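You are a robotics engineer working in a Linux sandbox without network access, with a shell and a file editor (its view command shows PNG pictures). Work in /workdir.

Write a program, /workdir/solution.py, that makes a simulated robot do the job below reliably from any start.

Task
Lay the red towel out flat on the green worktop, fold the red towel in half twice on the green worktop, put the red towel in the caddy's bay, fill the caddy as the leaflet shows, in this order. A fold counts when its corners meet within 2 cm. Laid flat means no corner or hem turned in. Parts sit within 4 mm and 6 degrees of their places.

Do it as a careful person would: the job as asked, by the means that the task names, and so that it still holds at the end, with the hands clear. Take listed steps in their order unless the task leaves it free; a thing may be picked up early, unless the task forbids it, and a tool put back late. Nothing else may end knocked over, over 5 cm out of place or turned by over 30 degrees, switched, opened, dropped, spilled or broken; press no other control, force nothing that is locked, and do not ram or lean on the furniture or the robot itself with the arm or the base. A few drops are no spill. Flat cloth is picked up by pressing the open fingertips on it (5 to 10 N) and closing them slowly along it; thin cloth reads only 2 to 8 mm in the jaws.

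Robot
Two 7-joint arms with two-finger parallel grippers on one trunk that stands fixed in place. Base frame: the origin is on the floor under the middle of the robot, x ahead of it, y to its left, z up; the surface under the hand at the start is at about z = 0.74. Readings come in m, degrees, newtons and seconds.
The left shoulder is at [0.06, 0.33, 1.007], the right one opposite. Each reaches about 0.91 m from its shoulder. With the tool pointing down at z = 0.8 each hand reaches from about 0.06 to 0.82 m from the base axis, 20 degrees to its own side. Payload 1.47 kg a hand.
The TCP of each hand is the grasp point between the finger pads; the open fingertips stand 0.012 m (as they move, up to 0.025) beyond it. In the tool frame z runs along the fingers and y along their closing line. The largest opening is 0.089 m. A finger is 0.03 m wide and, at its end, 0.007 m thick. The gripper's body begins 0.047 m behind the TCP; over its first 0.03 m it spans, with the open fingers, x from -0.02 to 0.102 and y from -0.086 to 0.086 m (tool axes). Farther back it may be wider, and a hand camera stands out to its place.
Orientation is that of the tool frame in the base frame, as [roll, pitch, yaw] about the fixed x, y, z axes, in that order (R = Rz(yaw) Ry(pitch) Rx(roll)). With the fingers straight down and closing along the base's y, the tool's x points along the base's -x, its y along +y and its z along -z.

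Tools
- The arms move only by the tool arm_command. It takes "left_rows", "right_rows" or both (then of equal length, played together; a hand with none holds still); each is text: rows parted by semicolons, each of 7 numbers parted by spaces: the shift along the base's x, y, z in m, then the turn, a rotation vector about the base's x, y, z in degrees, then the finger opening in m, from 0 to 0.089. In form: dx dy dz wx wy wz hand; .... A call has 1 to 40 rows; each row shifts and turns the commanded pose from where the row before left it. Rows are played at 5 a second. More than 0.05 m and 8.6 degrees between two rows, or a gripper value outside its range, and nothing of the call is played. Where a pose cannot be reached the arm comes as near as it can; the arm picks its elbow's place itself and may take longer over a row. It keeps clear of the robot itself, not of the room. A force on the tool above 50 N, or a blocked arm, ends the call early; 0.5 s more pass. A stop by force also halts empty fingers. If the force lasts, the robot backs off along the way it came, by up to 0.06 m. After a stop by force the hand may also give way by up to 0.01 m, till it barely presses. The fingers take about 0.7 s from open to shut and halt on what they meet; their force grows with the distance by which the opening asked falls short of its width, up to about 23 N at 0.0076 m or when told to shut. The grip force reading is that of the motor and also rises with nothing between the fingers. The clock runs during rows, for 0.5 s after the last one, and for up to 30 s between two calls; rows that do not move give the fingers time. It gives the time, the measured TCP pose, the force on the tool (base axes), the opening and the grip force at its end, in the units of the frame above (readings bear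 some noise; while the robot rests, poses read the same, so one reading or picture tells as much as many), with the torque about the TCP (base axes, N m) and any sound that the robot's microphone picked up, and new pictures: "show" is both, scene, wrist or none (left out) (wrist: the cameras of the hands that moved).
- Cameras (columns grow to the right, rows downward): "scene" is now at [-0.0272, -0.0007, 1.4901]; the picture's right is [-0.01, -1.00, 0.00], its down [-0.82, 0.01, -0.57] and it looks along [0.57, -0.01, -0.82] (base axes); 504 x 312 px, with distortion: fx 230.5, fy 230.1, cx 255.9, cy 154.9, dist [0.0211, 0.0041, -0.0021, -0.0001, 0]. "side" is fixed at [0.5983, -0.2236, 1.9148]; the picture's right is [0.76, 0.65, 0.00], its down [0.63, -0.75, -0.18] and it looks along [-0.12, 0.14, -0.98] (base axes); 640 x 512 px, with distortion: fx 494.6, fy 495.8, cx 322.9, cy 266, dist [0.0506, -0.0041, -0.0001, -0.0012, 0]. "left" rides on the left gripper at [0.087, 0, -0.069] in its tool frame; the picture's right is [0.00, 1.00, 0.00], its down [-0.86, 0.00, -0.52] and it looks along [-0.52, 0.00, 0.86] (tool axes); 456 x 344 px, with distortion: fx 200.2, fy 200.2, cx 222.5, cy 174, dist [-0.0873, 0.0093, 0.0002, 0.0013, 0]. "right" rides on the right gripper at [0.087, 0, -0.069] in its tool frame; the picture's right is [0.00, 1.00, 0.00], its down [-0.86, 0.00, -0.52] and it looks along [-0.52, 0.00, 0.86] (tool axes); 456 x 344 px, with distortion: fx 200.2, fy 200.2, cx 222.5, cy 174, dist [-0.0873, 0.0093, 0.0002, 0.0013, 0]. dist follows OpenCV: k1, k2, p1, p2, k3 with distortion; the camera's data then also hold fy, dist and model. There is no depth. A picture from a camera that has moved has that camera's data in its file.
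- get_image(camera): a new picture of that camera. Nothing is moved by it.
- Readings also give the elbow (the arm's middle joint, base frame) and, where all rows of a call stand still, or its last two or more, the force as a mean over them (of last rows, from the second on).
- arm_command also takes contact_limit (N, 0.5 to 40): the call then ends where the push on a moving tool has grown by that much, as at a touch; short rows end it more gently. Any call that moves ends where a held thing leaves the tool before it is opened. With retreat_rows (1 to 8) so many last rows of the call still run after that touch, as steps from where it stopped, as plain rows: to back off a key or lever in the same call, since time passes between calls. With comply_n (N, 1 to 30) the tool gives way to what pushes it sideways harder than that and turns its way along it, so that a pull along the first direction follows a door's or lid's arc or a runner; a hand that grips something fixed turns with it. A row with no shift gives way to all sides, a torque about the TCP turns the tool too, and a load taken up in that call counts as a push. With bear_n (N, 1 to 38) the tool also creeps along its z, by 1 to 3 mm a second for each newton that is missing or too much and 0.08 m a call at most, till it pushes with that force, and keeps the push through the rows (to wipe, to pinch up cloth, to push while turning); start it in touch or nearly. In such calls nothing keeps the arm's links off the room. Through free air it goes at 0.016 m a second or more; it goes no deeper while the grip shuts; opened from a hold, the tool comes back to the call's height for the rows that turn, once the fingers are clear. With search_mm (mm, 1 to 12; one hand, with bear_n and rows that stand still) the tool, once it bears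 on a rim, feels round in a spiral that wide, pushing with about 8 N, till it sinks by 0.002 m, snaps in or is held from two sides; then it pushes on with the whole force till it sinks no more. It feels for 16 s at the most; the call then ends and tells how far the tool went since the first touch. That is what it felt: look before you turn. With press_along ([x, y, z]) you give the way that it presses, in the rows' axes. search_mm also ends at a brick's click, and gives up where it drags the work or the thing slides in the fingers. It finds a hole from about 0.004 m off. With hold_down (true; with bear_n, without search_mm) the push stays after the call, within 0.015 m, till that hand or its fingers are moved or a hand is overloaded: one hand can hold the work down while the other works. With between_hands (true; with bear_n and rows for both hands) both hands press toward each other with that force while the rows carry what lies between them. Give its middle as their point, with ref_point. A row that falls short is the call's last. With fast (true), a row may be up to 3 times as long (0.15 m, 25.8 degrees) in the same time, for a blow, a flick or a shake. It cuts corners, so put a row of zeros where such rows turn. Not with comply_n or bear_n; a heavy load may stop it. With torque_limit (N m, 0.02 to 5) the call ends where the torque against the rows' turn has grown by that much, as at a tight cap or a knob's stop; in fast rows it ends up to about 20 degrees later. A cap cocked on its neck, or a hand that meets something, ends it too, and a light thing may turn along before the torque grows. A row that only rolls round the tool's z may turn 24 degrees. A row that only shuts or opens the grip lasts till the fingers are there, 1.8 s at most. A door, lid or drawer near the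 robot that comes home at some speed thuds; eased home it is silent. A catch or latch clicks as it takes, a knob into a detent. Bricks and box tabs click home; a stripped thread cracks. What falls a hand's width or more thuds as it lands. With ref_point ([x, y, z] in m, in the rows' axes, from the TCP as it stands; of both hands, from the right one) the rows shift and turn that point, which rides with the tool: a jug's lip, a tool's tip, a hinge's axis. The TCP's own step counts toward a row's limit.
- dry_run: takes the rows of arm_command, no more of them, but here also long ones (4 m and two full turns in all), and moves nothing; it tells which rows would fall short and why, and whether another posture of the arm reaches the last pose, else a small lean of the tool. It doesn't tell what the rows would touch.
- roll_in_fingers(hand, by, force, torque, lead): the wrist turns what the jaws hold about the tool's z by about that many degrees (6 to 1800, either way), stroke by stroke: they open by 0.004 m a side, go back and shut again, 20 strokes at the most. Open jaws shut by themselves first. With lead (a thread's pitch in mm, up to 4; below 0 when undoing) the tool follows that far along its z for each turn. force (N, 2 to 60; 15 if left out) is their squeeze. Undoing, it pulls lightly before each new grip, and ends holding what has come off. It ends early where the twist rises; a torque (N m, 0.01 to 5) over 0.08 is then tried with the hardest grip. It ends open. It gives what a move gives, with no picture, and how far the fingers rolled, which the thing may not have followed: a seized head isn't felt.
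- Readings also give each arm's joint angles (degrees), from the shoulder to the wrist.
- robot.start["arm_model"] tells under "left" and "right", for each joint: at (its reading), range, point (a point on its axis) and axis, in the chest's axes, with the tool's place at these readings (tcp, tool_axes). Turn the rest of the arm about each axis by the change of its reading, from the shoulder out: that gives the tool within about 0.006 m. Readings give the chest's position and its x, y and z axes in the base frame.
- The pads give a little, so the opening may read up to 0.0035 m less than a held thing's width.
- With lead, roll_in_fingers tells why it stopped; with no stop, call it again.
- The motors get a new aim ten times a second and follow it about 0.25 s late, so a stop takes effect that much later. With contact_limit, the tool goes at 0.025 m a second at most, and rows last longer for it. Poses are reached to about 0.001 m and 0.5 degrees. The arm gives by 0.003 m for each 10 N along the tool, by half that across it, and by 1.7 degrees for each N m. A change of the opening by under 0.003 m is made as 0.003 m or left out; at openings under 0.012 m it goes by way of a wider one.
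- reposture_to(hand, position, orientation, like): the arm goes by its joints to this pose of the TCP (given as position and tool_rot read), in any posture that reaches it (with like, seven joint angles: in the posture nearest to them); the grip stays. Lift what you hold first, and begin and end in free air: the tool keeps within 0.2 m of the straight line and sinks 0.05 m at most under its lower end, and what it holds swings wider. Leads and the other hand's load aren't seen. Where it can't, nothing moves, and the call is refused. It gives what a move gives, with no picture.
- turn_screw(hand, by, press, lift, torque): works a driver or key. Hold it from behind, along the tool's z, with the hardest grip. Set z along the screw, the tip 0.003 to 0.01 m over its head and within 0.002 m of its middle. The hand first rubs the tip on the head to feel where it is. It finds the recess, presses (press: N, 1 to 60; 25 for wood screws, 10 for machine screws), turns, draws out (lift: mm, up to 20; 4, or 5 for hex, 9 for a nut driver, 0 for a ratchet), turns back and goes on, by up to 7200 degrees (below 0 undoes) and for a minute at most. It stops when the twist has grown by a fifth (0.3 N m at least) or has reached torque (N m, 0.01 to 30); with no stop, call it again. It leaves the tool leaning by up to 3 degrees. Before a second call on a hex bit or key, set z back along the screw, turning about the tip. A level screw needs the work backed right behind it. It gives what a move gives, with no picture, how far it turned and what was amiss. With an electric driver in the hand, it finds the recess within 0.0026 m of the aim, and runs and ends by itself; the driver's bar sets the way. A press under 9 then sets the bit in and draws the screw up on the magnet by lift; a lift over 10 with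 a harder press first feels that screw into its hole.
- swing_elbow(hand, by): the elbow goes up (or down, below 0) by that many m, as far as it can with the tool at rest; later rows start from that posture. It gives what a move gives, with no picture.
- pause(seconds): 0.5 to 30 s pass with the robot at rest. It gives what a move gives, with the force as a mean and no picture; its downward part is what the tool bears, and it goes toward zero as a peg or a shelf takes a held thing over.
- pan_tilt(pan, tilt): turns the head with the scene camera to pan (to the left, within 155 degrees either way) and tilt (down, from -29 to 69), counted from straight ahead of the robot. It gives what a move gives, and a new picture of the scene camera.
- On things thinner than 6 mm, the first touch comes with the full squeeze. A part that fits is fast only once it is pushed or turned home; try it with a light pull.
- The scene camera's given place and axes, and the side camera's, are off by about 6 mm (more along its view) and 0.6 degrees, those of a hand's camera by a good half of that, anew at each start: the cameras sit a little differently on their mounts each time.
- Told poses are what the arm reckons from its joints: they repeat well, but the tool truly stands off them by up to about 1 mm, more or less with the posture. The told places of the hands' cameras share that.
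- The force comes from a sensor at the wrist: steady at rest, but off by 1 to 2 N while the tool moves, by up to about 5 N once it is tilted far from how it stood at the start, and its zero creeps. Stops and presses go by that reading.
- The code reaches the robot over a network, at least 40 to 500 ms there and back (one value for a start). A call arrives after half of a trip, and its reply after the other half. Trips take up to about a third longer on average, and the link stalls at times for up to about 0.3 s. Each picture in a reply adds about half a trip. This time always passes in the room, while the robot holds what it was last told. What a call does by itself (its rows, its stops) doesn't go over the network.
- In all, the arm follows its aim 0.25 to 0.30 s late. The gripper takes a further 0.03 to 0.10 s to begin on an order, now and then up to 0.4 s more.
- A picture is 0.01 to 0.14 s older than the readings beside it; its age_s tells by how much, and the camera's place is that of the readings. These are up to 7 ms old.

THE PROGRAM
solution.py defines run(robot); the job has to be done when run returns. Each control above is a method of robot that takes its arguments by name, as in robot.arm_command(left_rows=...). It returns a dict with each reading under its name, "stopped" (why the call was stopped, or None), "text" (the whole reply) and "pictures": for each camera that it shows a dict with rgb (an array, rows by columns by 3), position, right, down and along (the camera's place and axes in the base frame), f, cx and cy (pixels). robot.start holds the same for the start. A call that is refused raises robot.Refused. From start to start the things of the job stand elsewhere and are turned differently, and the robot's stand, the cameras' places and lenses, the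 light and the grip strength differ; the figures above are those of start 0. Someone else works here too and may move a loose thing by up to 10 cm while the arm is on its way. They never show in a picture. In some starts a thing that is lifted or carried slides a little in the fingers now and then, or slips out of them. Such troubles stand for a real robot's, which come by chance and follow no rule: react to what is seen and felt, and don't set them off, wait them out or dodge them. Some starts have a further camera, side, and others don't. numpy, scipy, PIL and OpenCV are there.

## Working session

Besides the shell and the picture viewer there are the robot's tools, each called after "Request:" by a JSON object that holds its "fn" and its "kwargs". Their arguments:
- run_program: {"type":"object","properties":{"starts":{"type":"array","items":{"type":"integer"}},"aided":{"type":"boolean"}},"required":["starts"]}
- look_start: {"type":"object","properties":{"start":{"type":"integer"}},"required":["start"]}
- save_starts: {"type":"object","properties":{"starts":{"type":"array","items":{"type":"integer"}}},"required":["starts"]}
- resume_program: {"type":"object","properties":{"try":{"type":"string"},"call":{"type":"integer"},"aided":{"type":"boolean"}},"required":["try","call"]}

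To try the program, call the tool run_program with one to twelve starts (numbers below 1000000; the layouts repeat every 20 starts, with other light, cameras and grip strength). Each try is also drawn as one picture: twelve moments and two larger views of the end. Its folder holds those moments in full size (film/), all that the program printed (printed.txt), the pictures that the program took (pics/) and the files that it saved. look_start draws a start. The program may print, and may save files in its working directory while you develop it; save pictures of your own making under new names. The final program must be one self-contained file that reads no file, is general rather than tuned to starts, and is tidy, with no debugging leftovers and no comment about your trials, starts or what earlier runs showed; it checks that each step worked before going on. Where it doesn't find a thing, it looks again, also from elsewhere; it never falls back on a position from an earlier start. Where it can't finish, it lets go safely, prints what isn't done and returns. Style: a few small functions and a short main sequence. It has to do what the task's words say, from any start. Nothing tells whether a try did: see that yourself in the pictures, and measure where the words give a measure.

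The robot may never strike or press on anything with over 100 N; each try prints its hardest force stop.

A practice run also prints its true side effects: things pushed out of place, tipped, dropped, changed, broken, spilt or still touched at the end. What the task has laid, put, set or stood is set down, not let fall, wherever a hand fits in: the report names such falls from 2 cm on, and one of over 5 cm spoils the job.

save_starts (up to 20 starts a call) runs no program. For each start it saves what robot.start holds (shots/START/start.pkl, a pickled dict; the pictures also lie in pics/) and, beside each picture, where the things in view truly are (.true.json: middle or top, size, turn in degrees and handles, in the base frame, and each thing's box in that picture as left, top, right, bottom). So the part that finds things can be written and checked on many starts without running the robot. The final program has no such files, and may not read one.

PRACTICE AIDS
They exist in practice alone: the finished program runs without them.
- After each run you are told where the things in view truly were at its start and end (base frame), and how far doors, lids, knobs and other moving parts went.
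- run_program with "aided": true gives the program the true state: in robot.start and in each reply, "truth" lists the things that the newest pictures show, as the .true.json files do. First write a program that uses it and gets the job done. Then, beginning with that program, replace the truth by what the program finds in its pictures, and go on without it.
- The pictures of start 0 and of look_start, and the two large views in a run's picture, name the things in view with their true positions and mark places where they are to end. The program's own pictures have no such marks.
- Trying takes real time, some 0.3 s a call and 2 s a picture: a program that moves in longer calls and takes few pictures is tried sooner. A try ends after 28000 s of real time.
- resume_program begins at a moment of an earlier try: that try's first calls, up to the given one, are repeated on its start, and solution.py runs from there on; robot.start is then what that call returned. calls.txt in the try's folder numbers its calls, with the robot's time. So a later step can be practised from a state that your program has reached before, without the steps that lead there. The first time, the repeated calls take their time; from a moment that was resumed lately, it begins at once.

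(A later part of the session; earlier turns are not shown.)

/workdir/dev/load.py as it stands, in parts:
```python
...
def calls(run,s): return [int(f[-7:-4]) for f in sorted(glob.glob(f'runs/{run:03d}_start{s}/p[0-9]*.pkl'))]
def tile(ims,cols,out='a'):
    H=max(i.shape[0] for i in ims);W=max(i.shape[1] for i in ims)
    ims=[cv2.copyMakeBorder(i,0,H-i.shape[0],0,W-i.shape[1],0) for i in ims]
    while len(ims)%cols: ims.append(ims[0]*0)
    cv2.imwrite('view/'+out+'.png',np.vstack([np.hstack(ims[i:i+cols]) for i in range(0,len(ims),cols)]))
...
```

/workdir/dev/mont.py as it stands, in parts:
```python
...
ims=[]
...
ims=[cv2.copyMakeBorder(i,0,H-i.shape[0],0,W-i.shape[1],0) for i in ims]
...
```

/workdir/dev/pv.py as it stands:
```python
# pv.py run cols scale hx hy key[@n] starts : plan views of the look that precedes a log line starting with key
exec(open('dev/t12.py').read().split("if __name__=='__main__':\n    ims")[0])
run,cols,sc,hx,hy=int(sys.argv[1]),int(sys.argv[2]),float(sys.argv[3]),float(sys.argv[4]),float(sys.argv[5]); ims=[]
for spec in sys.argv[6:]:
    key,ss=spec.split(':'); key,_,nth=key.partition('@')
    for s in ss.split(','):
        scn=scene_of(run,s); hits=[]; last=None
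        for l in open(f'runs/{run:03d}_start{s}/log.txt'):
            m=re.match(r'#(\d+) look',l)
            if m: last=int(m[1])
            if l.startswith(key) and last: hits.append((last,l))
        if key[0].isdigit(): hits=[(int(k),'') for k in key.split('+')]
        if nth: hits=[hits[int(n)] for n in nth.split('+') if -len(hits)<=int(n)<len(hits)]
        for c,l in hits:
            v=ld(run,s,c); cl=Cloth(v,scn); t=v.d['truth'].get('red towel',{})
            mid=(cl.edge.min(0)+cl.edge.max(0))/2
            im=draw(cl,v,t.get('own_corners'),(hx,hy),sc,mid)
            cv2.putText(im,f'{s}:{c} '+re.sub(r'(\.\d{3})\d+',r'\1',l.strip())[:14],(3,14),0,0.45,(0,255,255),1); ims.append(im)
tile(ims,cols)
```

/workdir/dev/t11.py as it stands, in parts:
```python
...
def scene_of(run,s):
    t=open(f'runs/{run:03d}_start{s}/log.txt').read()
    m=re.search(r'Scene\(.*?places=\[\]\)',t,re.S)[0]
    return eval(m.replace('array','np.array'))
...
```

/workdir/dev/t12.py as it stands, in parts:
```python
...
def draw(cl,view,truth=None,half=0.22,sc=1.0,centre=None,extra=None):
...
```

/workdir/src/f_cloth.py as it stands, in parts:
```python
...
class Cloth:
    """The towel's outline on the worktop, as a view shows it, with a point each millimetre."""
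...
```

```bash
cd /workdir; python3 dev/pv.py 22 7 0.42 0.27 0.32 flat:0,1,4,5,9,12 && cp view/a.png view/b.png && python3 dev/pv.py 22 7 0.42 0.27 0.32 flat:240,21,24,25,29,32; for s in 0 1 4 5 9 12 240 21 24 25 29 32; do echo "s$s: $(grep -E '^(lay|FAILED|span)' runs/022_start$s/log.txt | sed -E 's/(\.[0-9]{3})[0-9]+/\1/g; s/FAILED the towel /F:/; s/False/f/; s/True/T/; s/0\././g' | tr '\n' '|')"; done
```

```text
s0: span .386|lay 1 .417 f|F:slipped|lay 1.0 .363 f|lay -1.0 .312 T|lay 1.0 .316 T|lay 1.0 .365 f|lay -1.0 .308 T|
s1: span .410|lay 1 .392 T|lay -1.0 .325 T|lay -1.0 .362 f|lay 1.0 .302 T|lay 1.0 .363 f|lay -1.0 .297 T|lay -1.0 .350 T|
s4: span .394|lay 1 .371 T|lay -1.0 .343 T|FAILED a corner of the towel was missed|FAILED a corner of the towel was missed|lay -1.0 .313 T|lay 1.0 .364 f|lay -1.0 .350 T|
s5: span .408|lay 1 .394 T|lay -1.0 .327 T|lay -1.0 .323 T|lay 1.0 .329 T|lay -1.0 .317 T|lay 1.0 .311 T|lay -1.0 .314 T|
s9: span .324|lay 1 .298 T|lay 1.0 .365 f|lay 1.0 .364 f|lay -1.0 .367 f|FAILED a corner of the towel was missed|span .372|lay 1 .382 T|lay -1.0 .295 T|
s12: span .389|lay 1 .418 f|lay -1.0 .346 T|lay -1.0 .315 T|lay -1.0 .363 f|lay -1.0 .362 f|lay 1.0 .281 T|lay 1.0 .366 f|
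s240: span .414|lay 1 .417 f|lay -1.0 .304 T|lay 1.0 .360 f|lay -1.0 .334 T|lay -1.0 .344 T|lay -1.0 .344 T|lay -1.0 .333 T|
s21: span .410|lay 1 .407 T|lay -1.0 .338 T|lay 1.0 .360 f|lay -1.0 .327 T|lay 1.0 .358 f|lay -1.0 .340 T|lay 1.0 .362 f|
s24: span .440|lay 1 .417 f|lay -1.0 .336 T|lay -1.0 .326 T|lay 1.0 .361 f|lay 1.0 .346 T|lay -1.0 .360 f|lay 1.0 .359 f|
s25: span .380|lay 1 .351 T|lay 1.0 .363 f|lay -1.0 .361 f|lay 1.0 .361 f|lay 1.0 .351 T|lay 1.0 .364 f|lay 1.0 .363 f|
s29: span .460|lay 1 .418 f|lay -1.0 .344 T|lay 1.0 .312 T|lay -1.0 .346 T|lay 1.0 .305 T|lay 1.0 .362 f|lay -1.0 .362 f|
s32: span .422|lay 1 .418 f|lay -1.0 .344 T|lay 1.0 .362 f|
```

View /workdir/view/b.png

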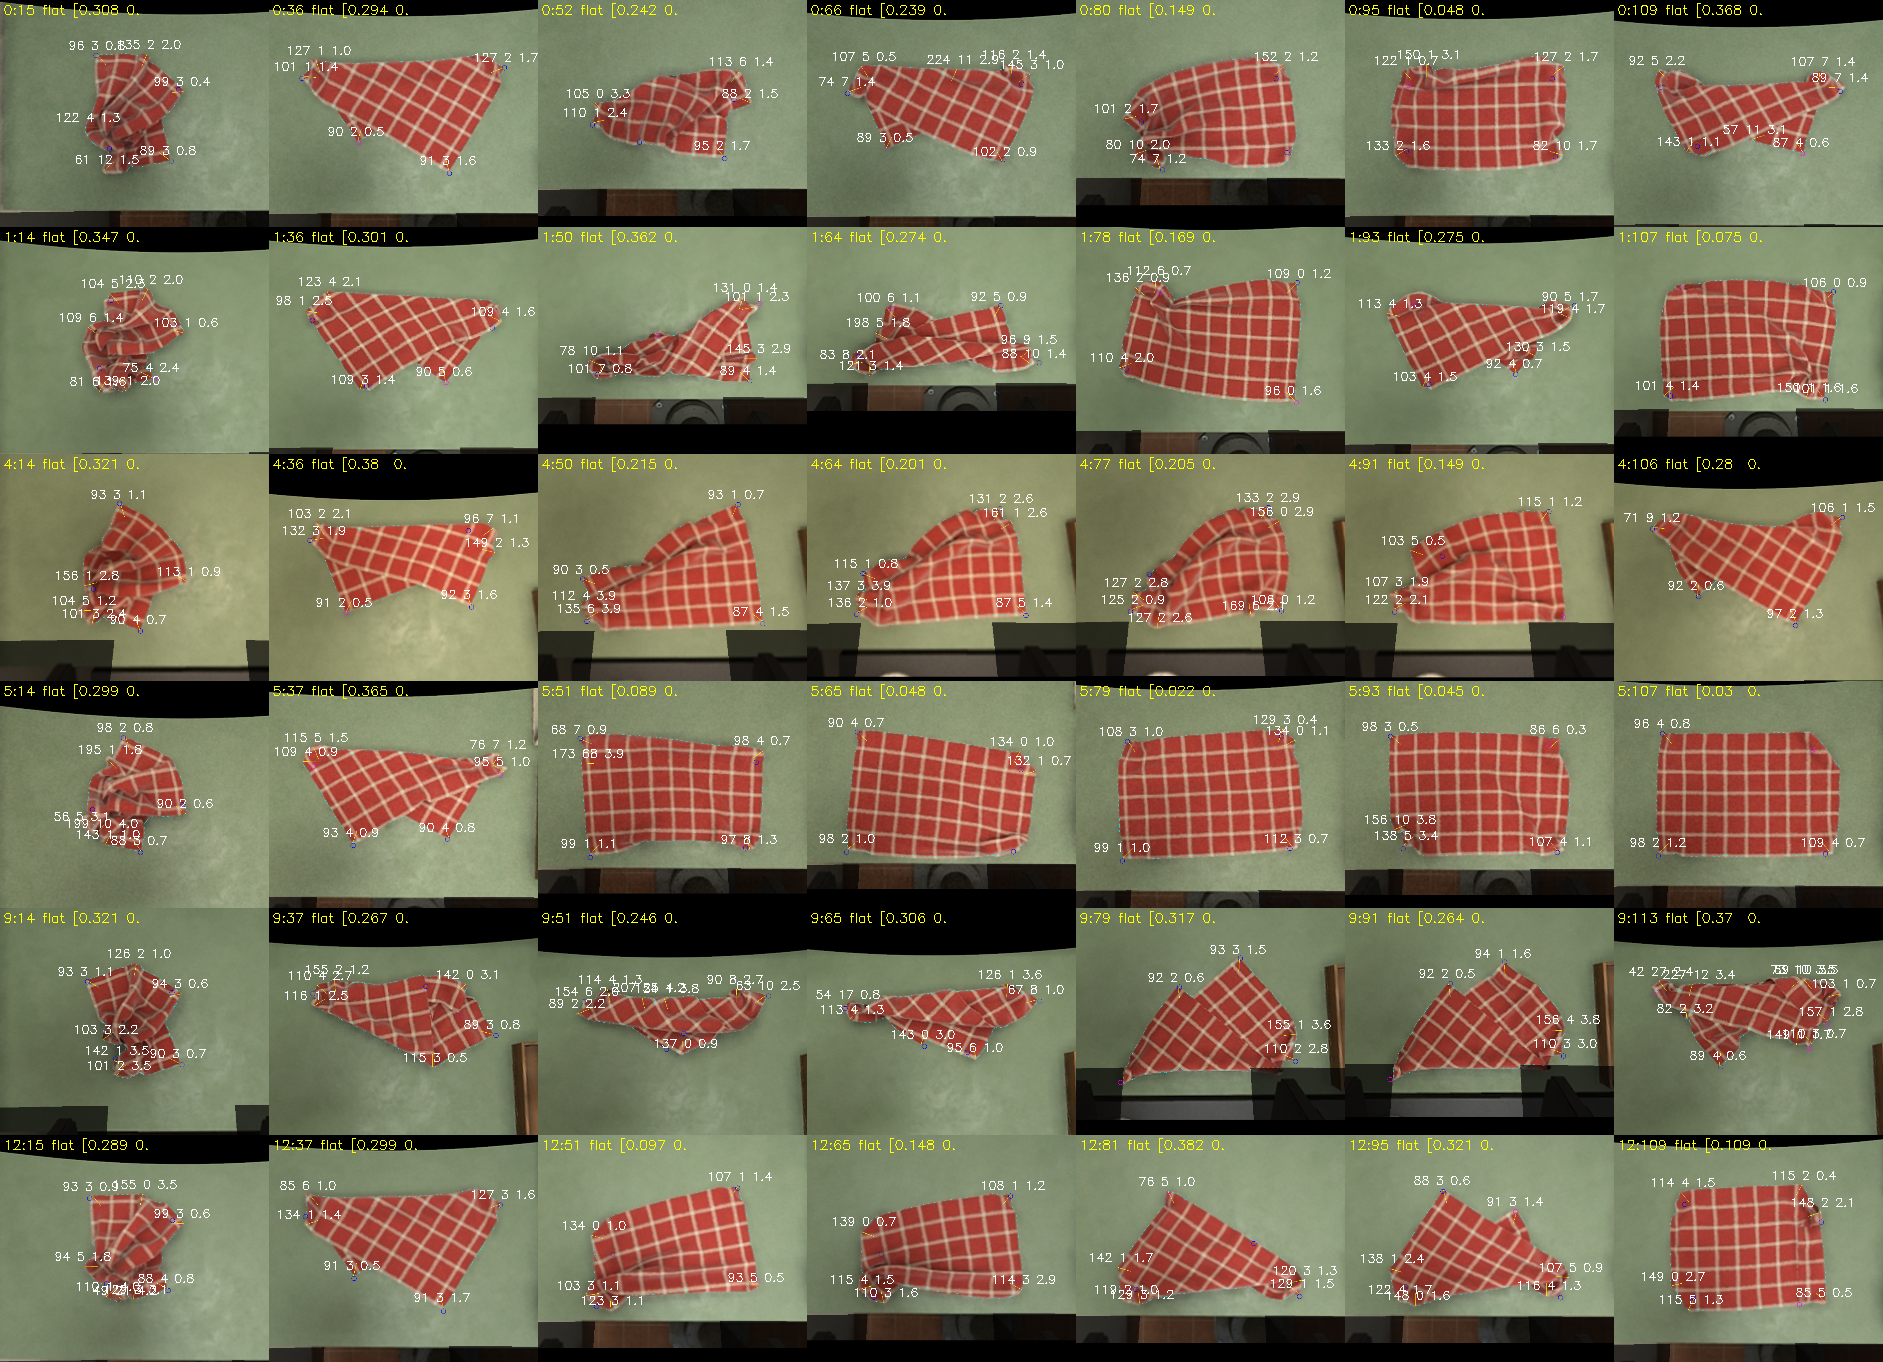

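View /workdir/view/a.png

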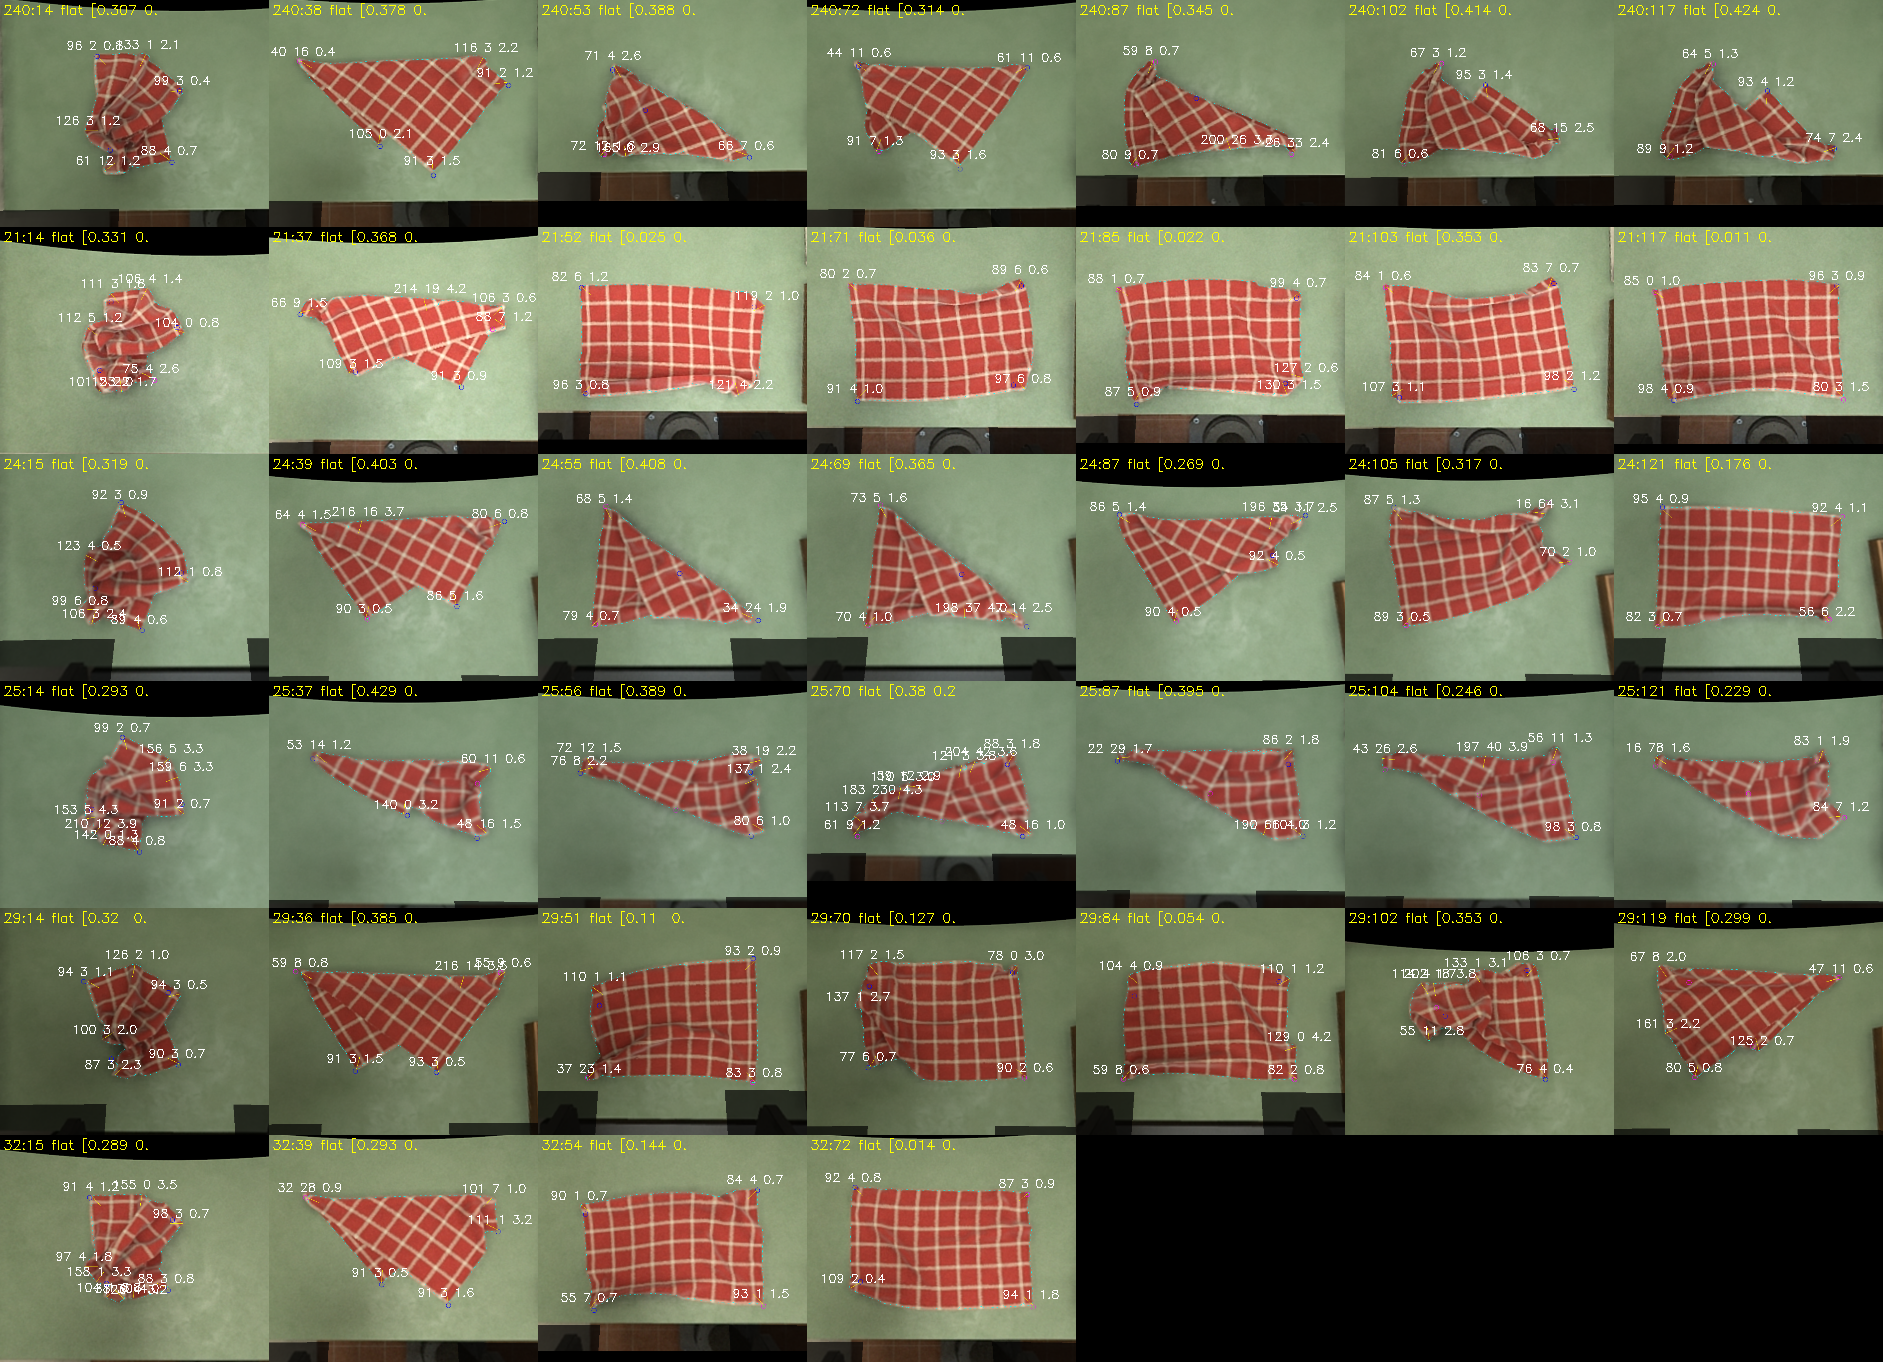

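```bash
cd /workdir && cat dev/mont.py; for s in 0 1 4 5 9 12 240 21 24 25 29 32; do ls runs/022_start$s/h*.png | xargs -n1 basename | tr '\n' ' '; echo; done; cat > dev/hv.py <<'E'
# hv.py run n starts : hang pictures (first n) of each start
import sys,glob,cv2,numpy as np
run=int(sys.argv[1]); ks=[int(k) for k in sys.argv[2].split('+')]; cols=int(sys.argv[3]); ims=[]
for s in sys.argv[4].split(','):
    fs=sorted(glob.glob(f'runs/{run:03d}_start{s}/h*.png'))
    for k in ks:
        im=cv2.imread(fs[k]) if k<len(fs) else np.zeros((312,504,3),np.uint8)
        im=cv2.resize(im,(504,int(504*im.shape[0]/im.shape[1]))); c=np.zeros((312,504,3),np.uint8); c[:im.shape[0]]=im[:312]
        c=c[20:300,0:340].copy(); cv2.putText(c,f'{s} {fs[k][-8:-4] if k<len(fs) else ""}',(3,14),0,0.5,(0,255,255),1); ims.append(c)
while len(ims)%cols: ims.append(ims[0]*0)
cv2.imwrite('view/a.png',np.vstack([np.hstack(ims[i:i+cols]) for i in range(0,len(ims),cols)]))
E
python3 dev/hv.py 22 0+1+2 6 0,1,4,5,12,240,21,24,29,32
```

```text
import sys,cv2,numpy as np,os
# usage: mont.py out cols scale files...
out,cols,sc=sys.argv[1],int(sys.argv[2]),float(sys.argv[3])
ims=[]
for f in sys.argv[4:]:
    im=cv2.imread(f) if os.path.exists(f) else np.zeros((20,20,3),np.uint8); im=cv2.resize(im,None,fx=sc,fy=sc,interpolation=cv2.INTER_CUBIC if sc>1 else cv2.INTER_AREA)
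    p=f.split('/'); lab=(p[1].split('start')[-1]+':' if len(p)>2 else '')+os.path.basename(f)[:-4]
    cv2.putText(im,lab,(3,14),0,0.5,(0,0,0),3); cv2.putText(im,lab,(3,14),0,0.5,(0,255,255),1); ims.append(im)
H=max(i.shape[0] for i in ims);W=max(i.shape[1] for i in ims)
ims=[cv2.copyMakeBorder(i,0,H-i.shape[0],0,W-i.shape[1],0) for i in ims]
while len(ims)%cols: ims.append(ims[0]*0)
cv2.imwrite('view/'+out+'.png',np.vstack([np.hstack(ims[i:i+cols]) for i in range(0,len(ims),cols)]))
h029.png h059.png h073.png h087.png h102.png h116.png 
h029.png h043.png h057.png h071.png h086.png h100.png h114.png 
h028.png h043.png h084.png h099.png h113.png 
h030.png h044.png h058.png h072.png h086.png h100.png h114.png 
h030.png h044.png h058.png h072.png h105.png h120.png 
h029.png h044.png h058.png h074.png h088.png h102.png h116.png 
h030.png h046.png h062.png h080.png h095.png h110.png h125.png 
h030.png h045.png h062.png h078.png h094.png h110.png h126.png 
h030.png h048.png h062.png h077.png h096.png h114.png h130.png 
h030.png h047.png h063.png h078.png h095.png h112.png h130.png 
h029.png h044.png h061.png h077.png h093.png h110.png h127.png 
h032.png h047.png h063.png 
```

View /workdir/view/a.png

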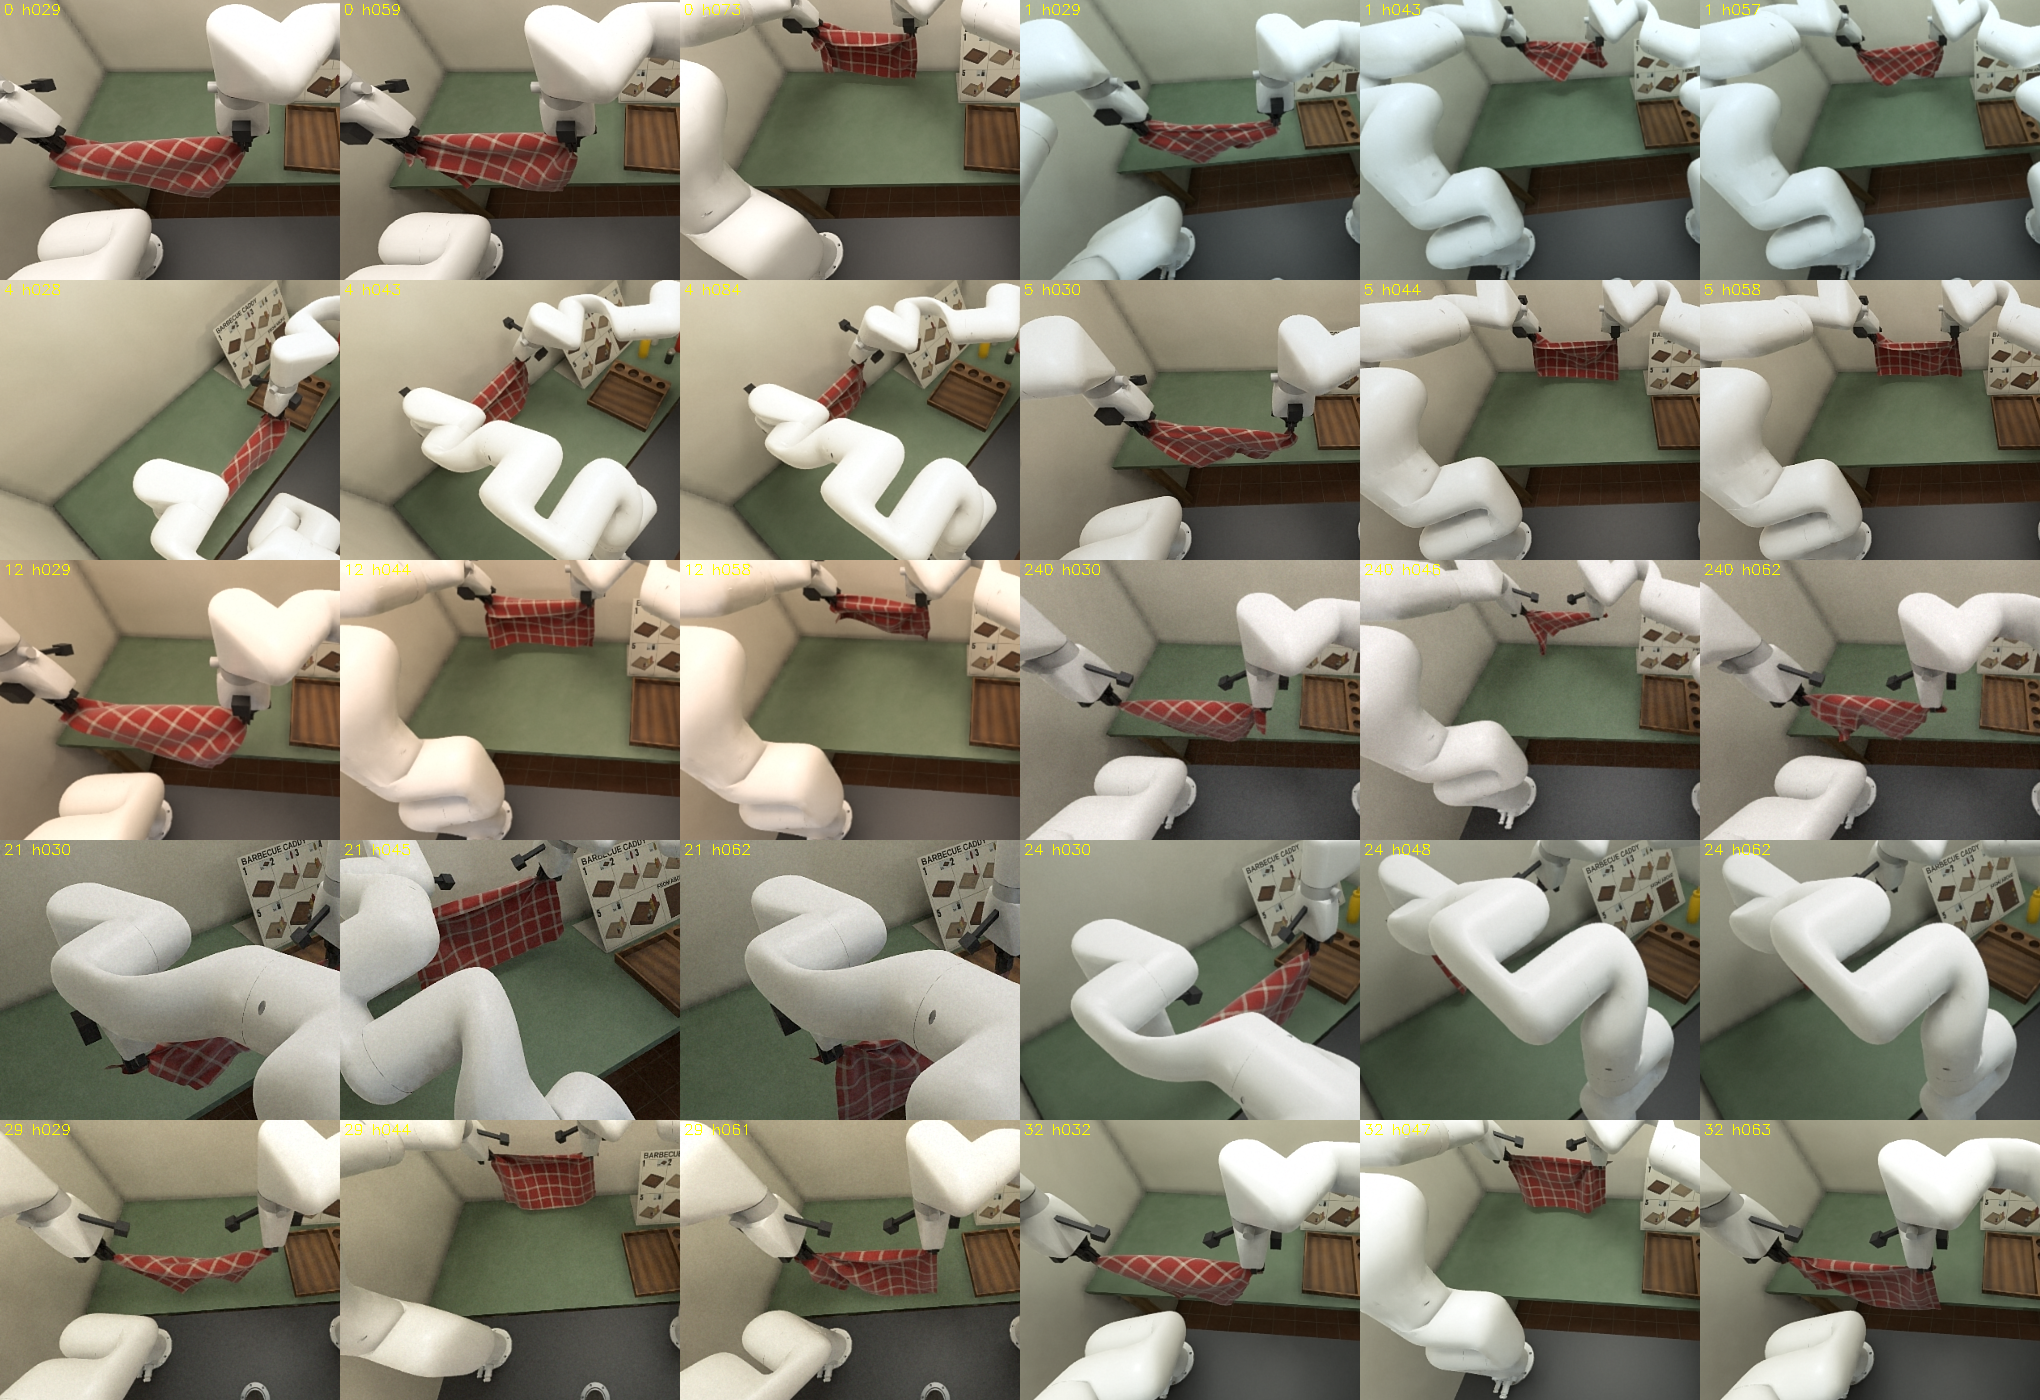

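```bash
cd /workdir && cat dev/t12.py dev/t11.py dev/load.py; ls runs/021_start2 | head -20; ls shots | wc -l; python3 - <<'E'
import json,glob,numpy as np
for s in range(20):
    for f in glob.glob(f'shots/{s}/pics/*.true.json'):
        d=json.load(open(f)); d=d if isinstance(d,list) else d.get('things',d)
        t=[t for t in d if t['name']=='red towel']
        if t:
            c=np.array(t[0]['own_corners']); m=np.array(t[0].get('centre',t[0].get('middle')))
            r=c[:,:2]-c[:,:2].mean(0); a=np.arctan2(*r[3][::-1]); R=np.array([[np.cos(a),np.sin(a)],[-np.sin(a),np.cos(a)]])
            print(s,round(np.degrees(a)),np.round(r@R.T*1000).astype(int).tolist(),np.round((c[:,2]-.74)*1000).astype(int).tolist(),t[0]['lies_open']); break
E
```

```text
exec(open('dev/t11.py').read().split("if __name__")[0])
def draw(cl,view,truth=None,half=0.22,sc=1.0,centre=None,extra=None):
    p=cl.plan; rows,cols=view.pixels(np.dstack([p.xy,np.full(p.xy.shape[:2],p.z)])).astype(np.float32)
    im=cv2.remap(view.picture['rgb'][...,::-1].copy(),cols,rows,cv2.INTER_CUBIC); im[~p.seen]//=3
    c=lambda xy:tuple(np.int32(p.cells(xy[:2])[::-1]).tolist())
    for e in cl.edge[::3]: cv2.circle(im,c(e),0,(255,255,0),-1)
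    if truth is not None:
        for i,o in enumerate(np.array(truth)): cv2.circle(im,c(o),6,(255,0,0) if o[2]<0.745 else (255,0,255),1)
    labs=[]
    for t in cl.tips():
        cv2.line(im,c(t.xy),c(t.xy+unit(t.inward)*0.03),(0,255,255),1); labs.append((t.xy,f'{t.angle:.0f} {t.blunt*1000:.0f} {t.bent*1000:.1f}'))
    if extra: extra(im,c)
    m=np.int32(p.cells(cl.middle if centre is None else centre)); hx,hy=np.int32(np.broadcast_to(half,2)*1000)
    im=cv2.copyMakeBorder(im,400,400,400,400,0)[m[0]+400-hx:m[0]+400+hx,m[1]+400-hy:m[1]+400+hy][::-1,::-1].copy()
    im=cv2.resize(im,None,fx=sc,fy=sc)
    for xy,s in labs:
        q=(np.array([hx,hy])-(p.cells(xy)-m))*sc
        cv2.putText(im,s,(int(q[1])-30,int(q[0])-6),0,0.4,(255,255,255),1)
    return im
if __name__=='__main__':
    ims=[]
    for s in S20:
        sc=scene_of(20,s); cs=calls(20,s)
        vs=[ld(20,s,c) for c in cs]; vs=[v for v in vs if v.d['hand']=='left'][-3:]
        v=vs[0]; cl=Cloth(v,sc); ims.append(draw(cl,v,v.d['truth']['red towel']['own_corners'],0.2))
    tile(ims,4)
exec(open('dev/load.py').read())
import re
S20=(0,1,2,4,6,7,8,10,16,17,18,19)
def scene_of(run,s):
    t=open(f'runs/{run:03d}_start{s}/log.txt').read()
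    m=re.search(r'Scene\(.*?places=\[\]\)',t,re.S)[0]
    return eval(m.replace('array','np.array'))
if __name__=='__main__':
  for run,S in ((20,S20),(19,S19)):
    for s in S:
        if run==19 and s in S20: continue
        try: sc=scene_of(run,s)
        except Exception as e: print(s,e); continue
        r=sc.room; print(s,np.array(r),sc.caddy,'free',round(free_from(sc),3),'cad left',on_caddy(sc.caddy,box(*CADDY_HALF))[:,1].max().round(3),'width',round(r.left-free_from(sc),3),'cad x-front',round(sc.caddy[0]-r.front,3))
import glob,sys
for f in sorted(glob.glob('src/[a-y]_*.py')): exec(compile(open(f).read(),f,'exec'))
def log(*a): pass
def ld(run,s,c,shift=None):
    d=pickle.load(open(f'runs/{run:03d}_start{s}/p{c:03d}.pkl','rb'))
    v=View(d['pic'],d['shift'] if shift is None else shift,d['width']); v.d=d; return v
def calls(run,s): return [int(f[-7:-4]) for f in sorted(glob.glob(f'runs/{run:03d}_start{s}/p[0-9]*.pkl'))]
def tile(ims,cols,out='a'):
    H=max(i.shape[0] for i in ims);W=max(i.shape[1] for i in ims)
    ims=[cv2.copyMakeBorder(i,0,H-i.shape[0],0,W-i.shape[1],0) for i in ims]
    while len(ims)%cols: ims.append(ims[0]*0)
    cv2.imwrite('view/'+out+'.png',np.vstack([np.hstack(ims[i:i+cols]) for i in range(0,len(ims),cols)]))
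S19=(2,3,5,6,9,11,12,13,14,15,17,18)
calls.txt
film
film.png
log.txt
p005.pkl
p006.pkl
p008.pkl
p011.pkl
p014.pkl
p022.pkl
p034.pkl
p046.pkl
p056.pkl
p066.pkl
p071.pkl
p082.pkl
p097.pkl
p112.pkl
p121.pkl
pics
20
0 36 [[-26, 106], [-136, 5], [-10, -110], [173, 0]] [1, 2, 1, 1] 0.37
1 30 [[-10, 104], [-95, 3], [-12, -106], [118, 0]] [1, 6, 1, 1] 0.29
2 22 [[-5, 97], [-99, 8], [-40, -105], [144, 0]] [1, 5, 1, 1] 0.32
3 0 [[-36, 113], [-114, -4], [-10, -109], [160, 0]] [1, 1, 1, 1] 0.34
4 11 [[-16, 100], [-136, 9], [-20, -109], [172, 0]] [1, 1, 1, 1] 0.37
5 10 [[-2, 103], [-123, 9], [-29, -111], [153, 0]] [1, 2, 1, 1] 0.33
6 31 [[8, 92], [-123, 19], [-58, -111], [173, 0]] [1, 1, 1, 1] 0.35
7 38 [[3, 97], [-107, 11], [-38, -108], [142, 0]] [1, 12, 1, 1] 0.29
8 24 [[-29, 101], [-114, -7], [-15, -95], [158, 0]] [1, 1, 1, 1] 0.3
9 50 [[-9, 99], [-140, 9], [-11, -108], [160, 0]] [1, 1, 1, 1] 0.32
10 48 [[-19, 95], [-138, 6], [-6, -101], [162, 0]] [1, 2, 1, 1] 0.33
11 9 [[-29, 106], [-116, -1], [-27, -105], [172, 0]] [1, 5, 1, 1] 0.36
12 42 [[-19, 106], [-129, 6], [-11, -112], [160, 0]] [1, 1, 1, 1] 0.34
13 36 [[-35, 108], [-122, -2], [-20, -107], [177, 0]] [1, 1, 1, 1] 0.35
14 33 [[-28, 87], [-112, 31], [-15, -118], [154, 0]] [1, 10, 1, 1] 0.33
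15 20 [[-10, 108], [-109, 0], [-23, -107], [142, 0]] [1, 2, 1, 1] 0.31
16 25 [[-18, 100], [-105, 17], [-37, -117], [160, 0]] [1, 23, 1, 1] 0.32
17 23 [[-6, 92], [-102, 16], [-32, -108], [140, 0]] [1, 33, 1, 1] 0.29
18 10 [[-12, 105], [-112, 10], [-29, -115], [153, 0]] [1, 3, 1, 1] 0.32
19 51 [[-11, 103], [-110, 3], [-33, -106], [154, 0]] [1, 1, 1, 2] 0.33
```

```bash
cd /workdir && cat > dev/t16.py <<'E'
exec(open('dev/t12.py').read().split("if __name__=='__main__':\n    ims")[0])
ims=[]
for run,s in [(22,0),(22,21),(21,2),(21,3),(22,24),(22,5),(21,7),(21,8),(22,29),(21,11),(22,32),(21,18)]:
    sc=scene_of(run,s); cs=[c for c in calls(run,s) if c>=13]; v=ld(run,s,cs[0]); cl=Cloth(v,sc)
    im=draw(cl,v,v.d['truth']['red towel']['own_corners'],(0.19,0.16),1.45,(cl.edge.min(0)+cl.edge.max(0))/2); cv2.putText(im,str(s),(3,14),0,0.5,(0,255,255),1); ims.append(im)
tile(ims,4)
E
python3 dev/t16.py
```

```text
(no output)
```

View /workdir/view/a.png

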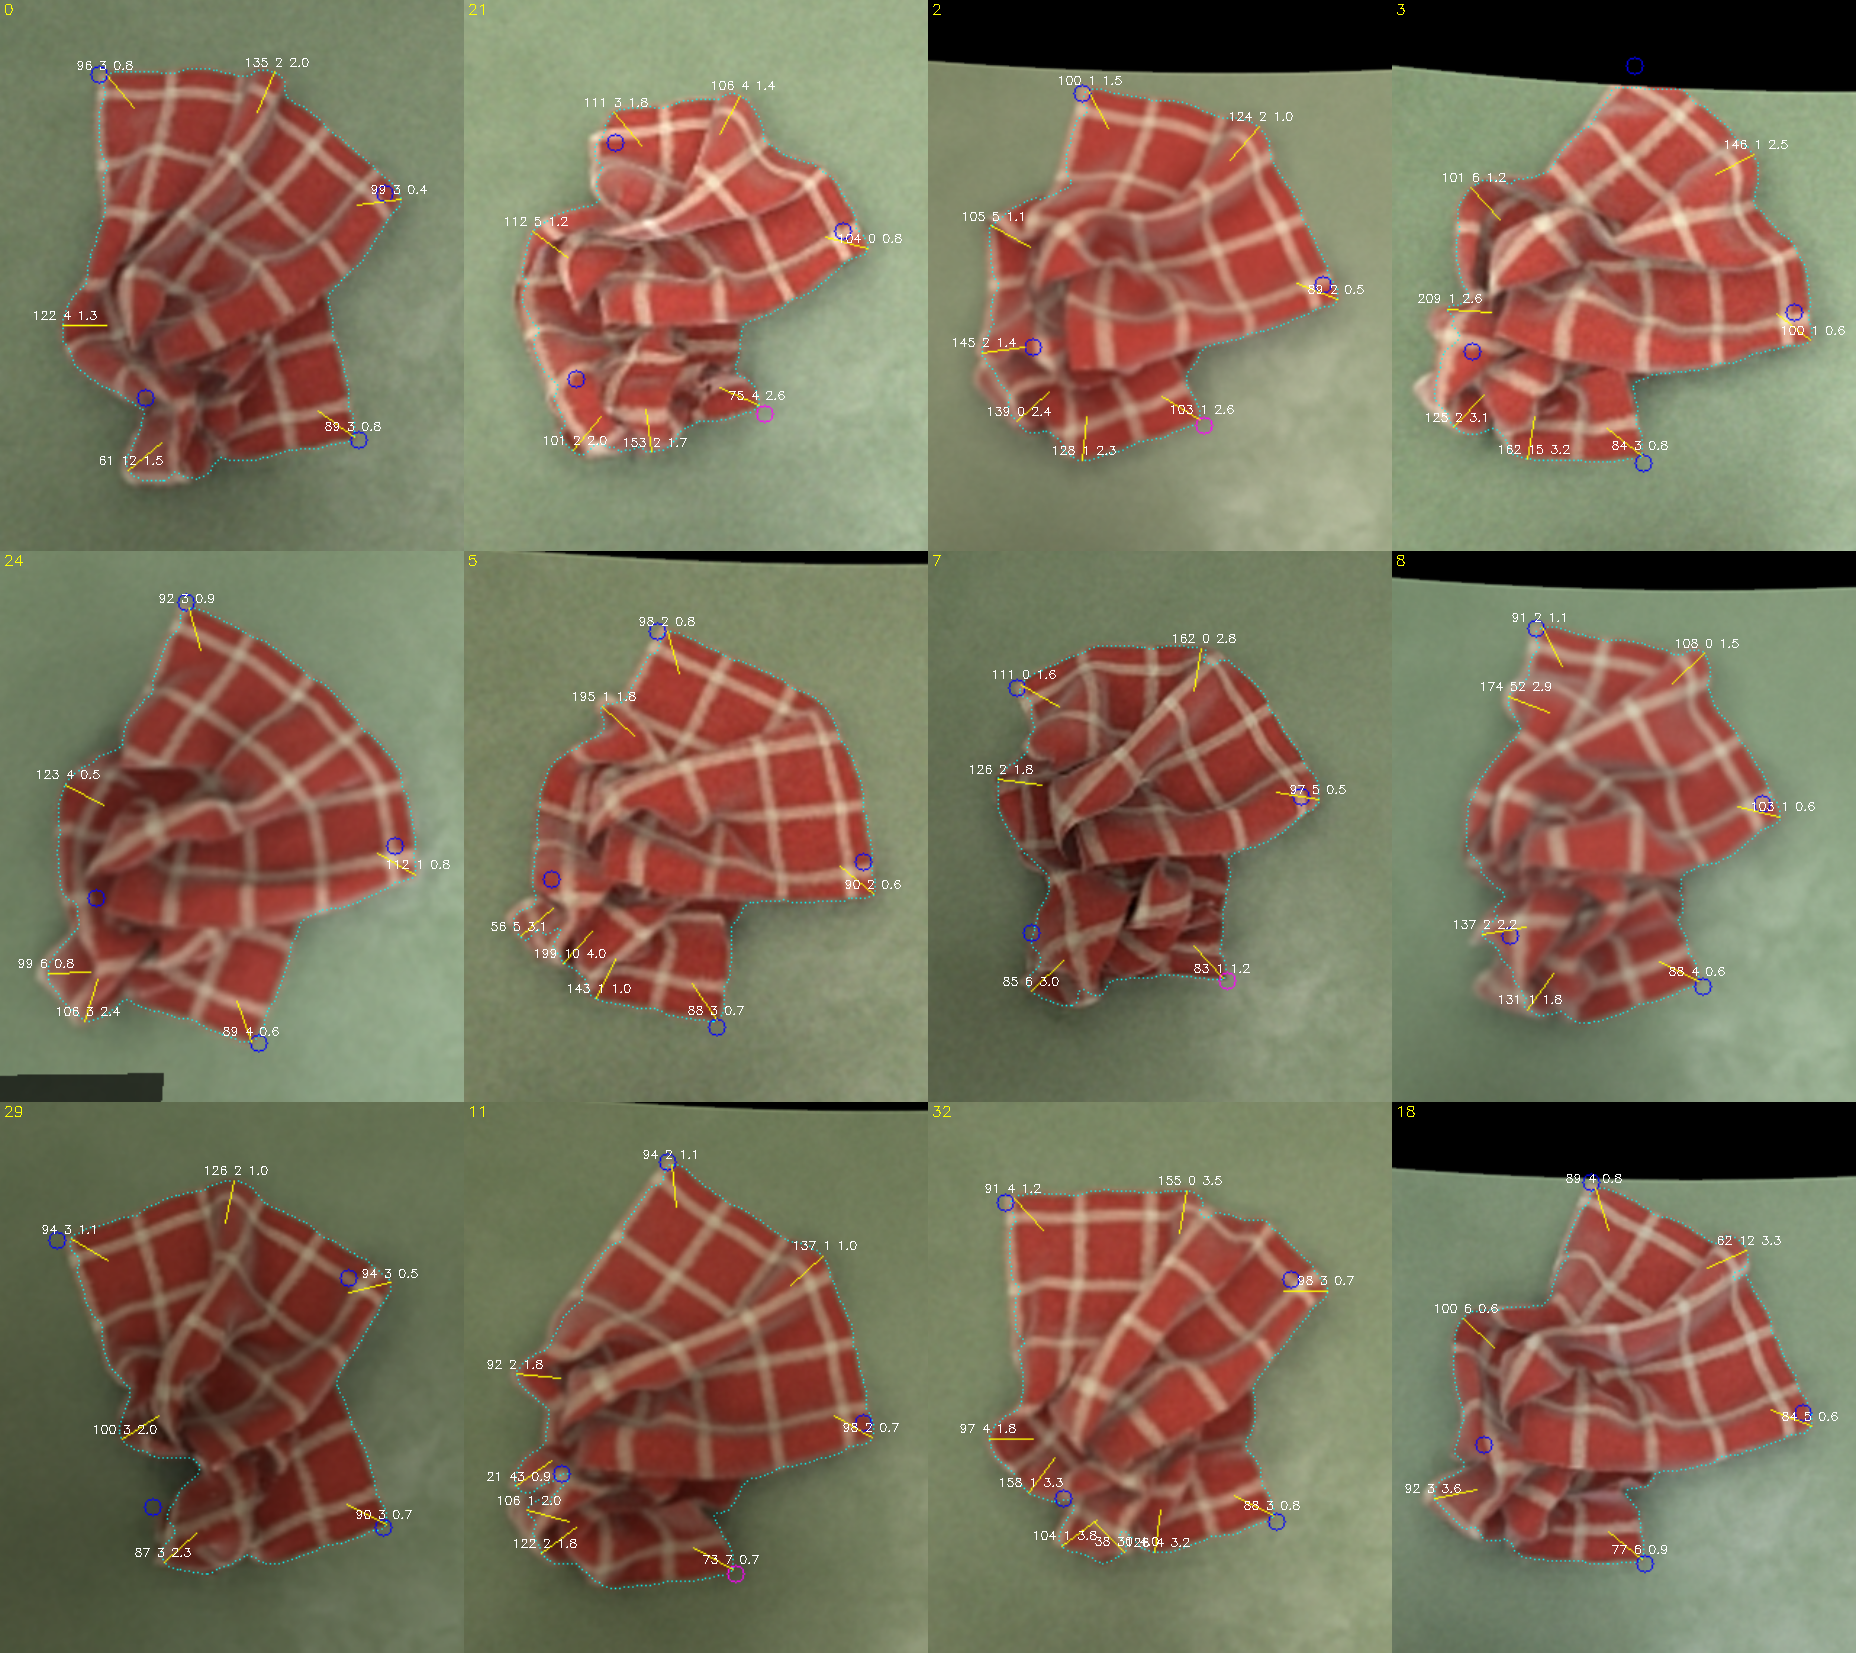

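```bash
cd /workdir
python3 dev/pv.py 22 4 0.75 0.17 0.3 span@0:0,1,4,5,9,12,240,21,24,25,29,32
```

```text
(no output)
```

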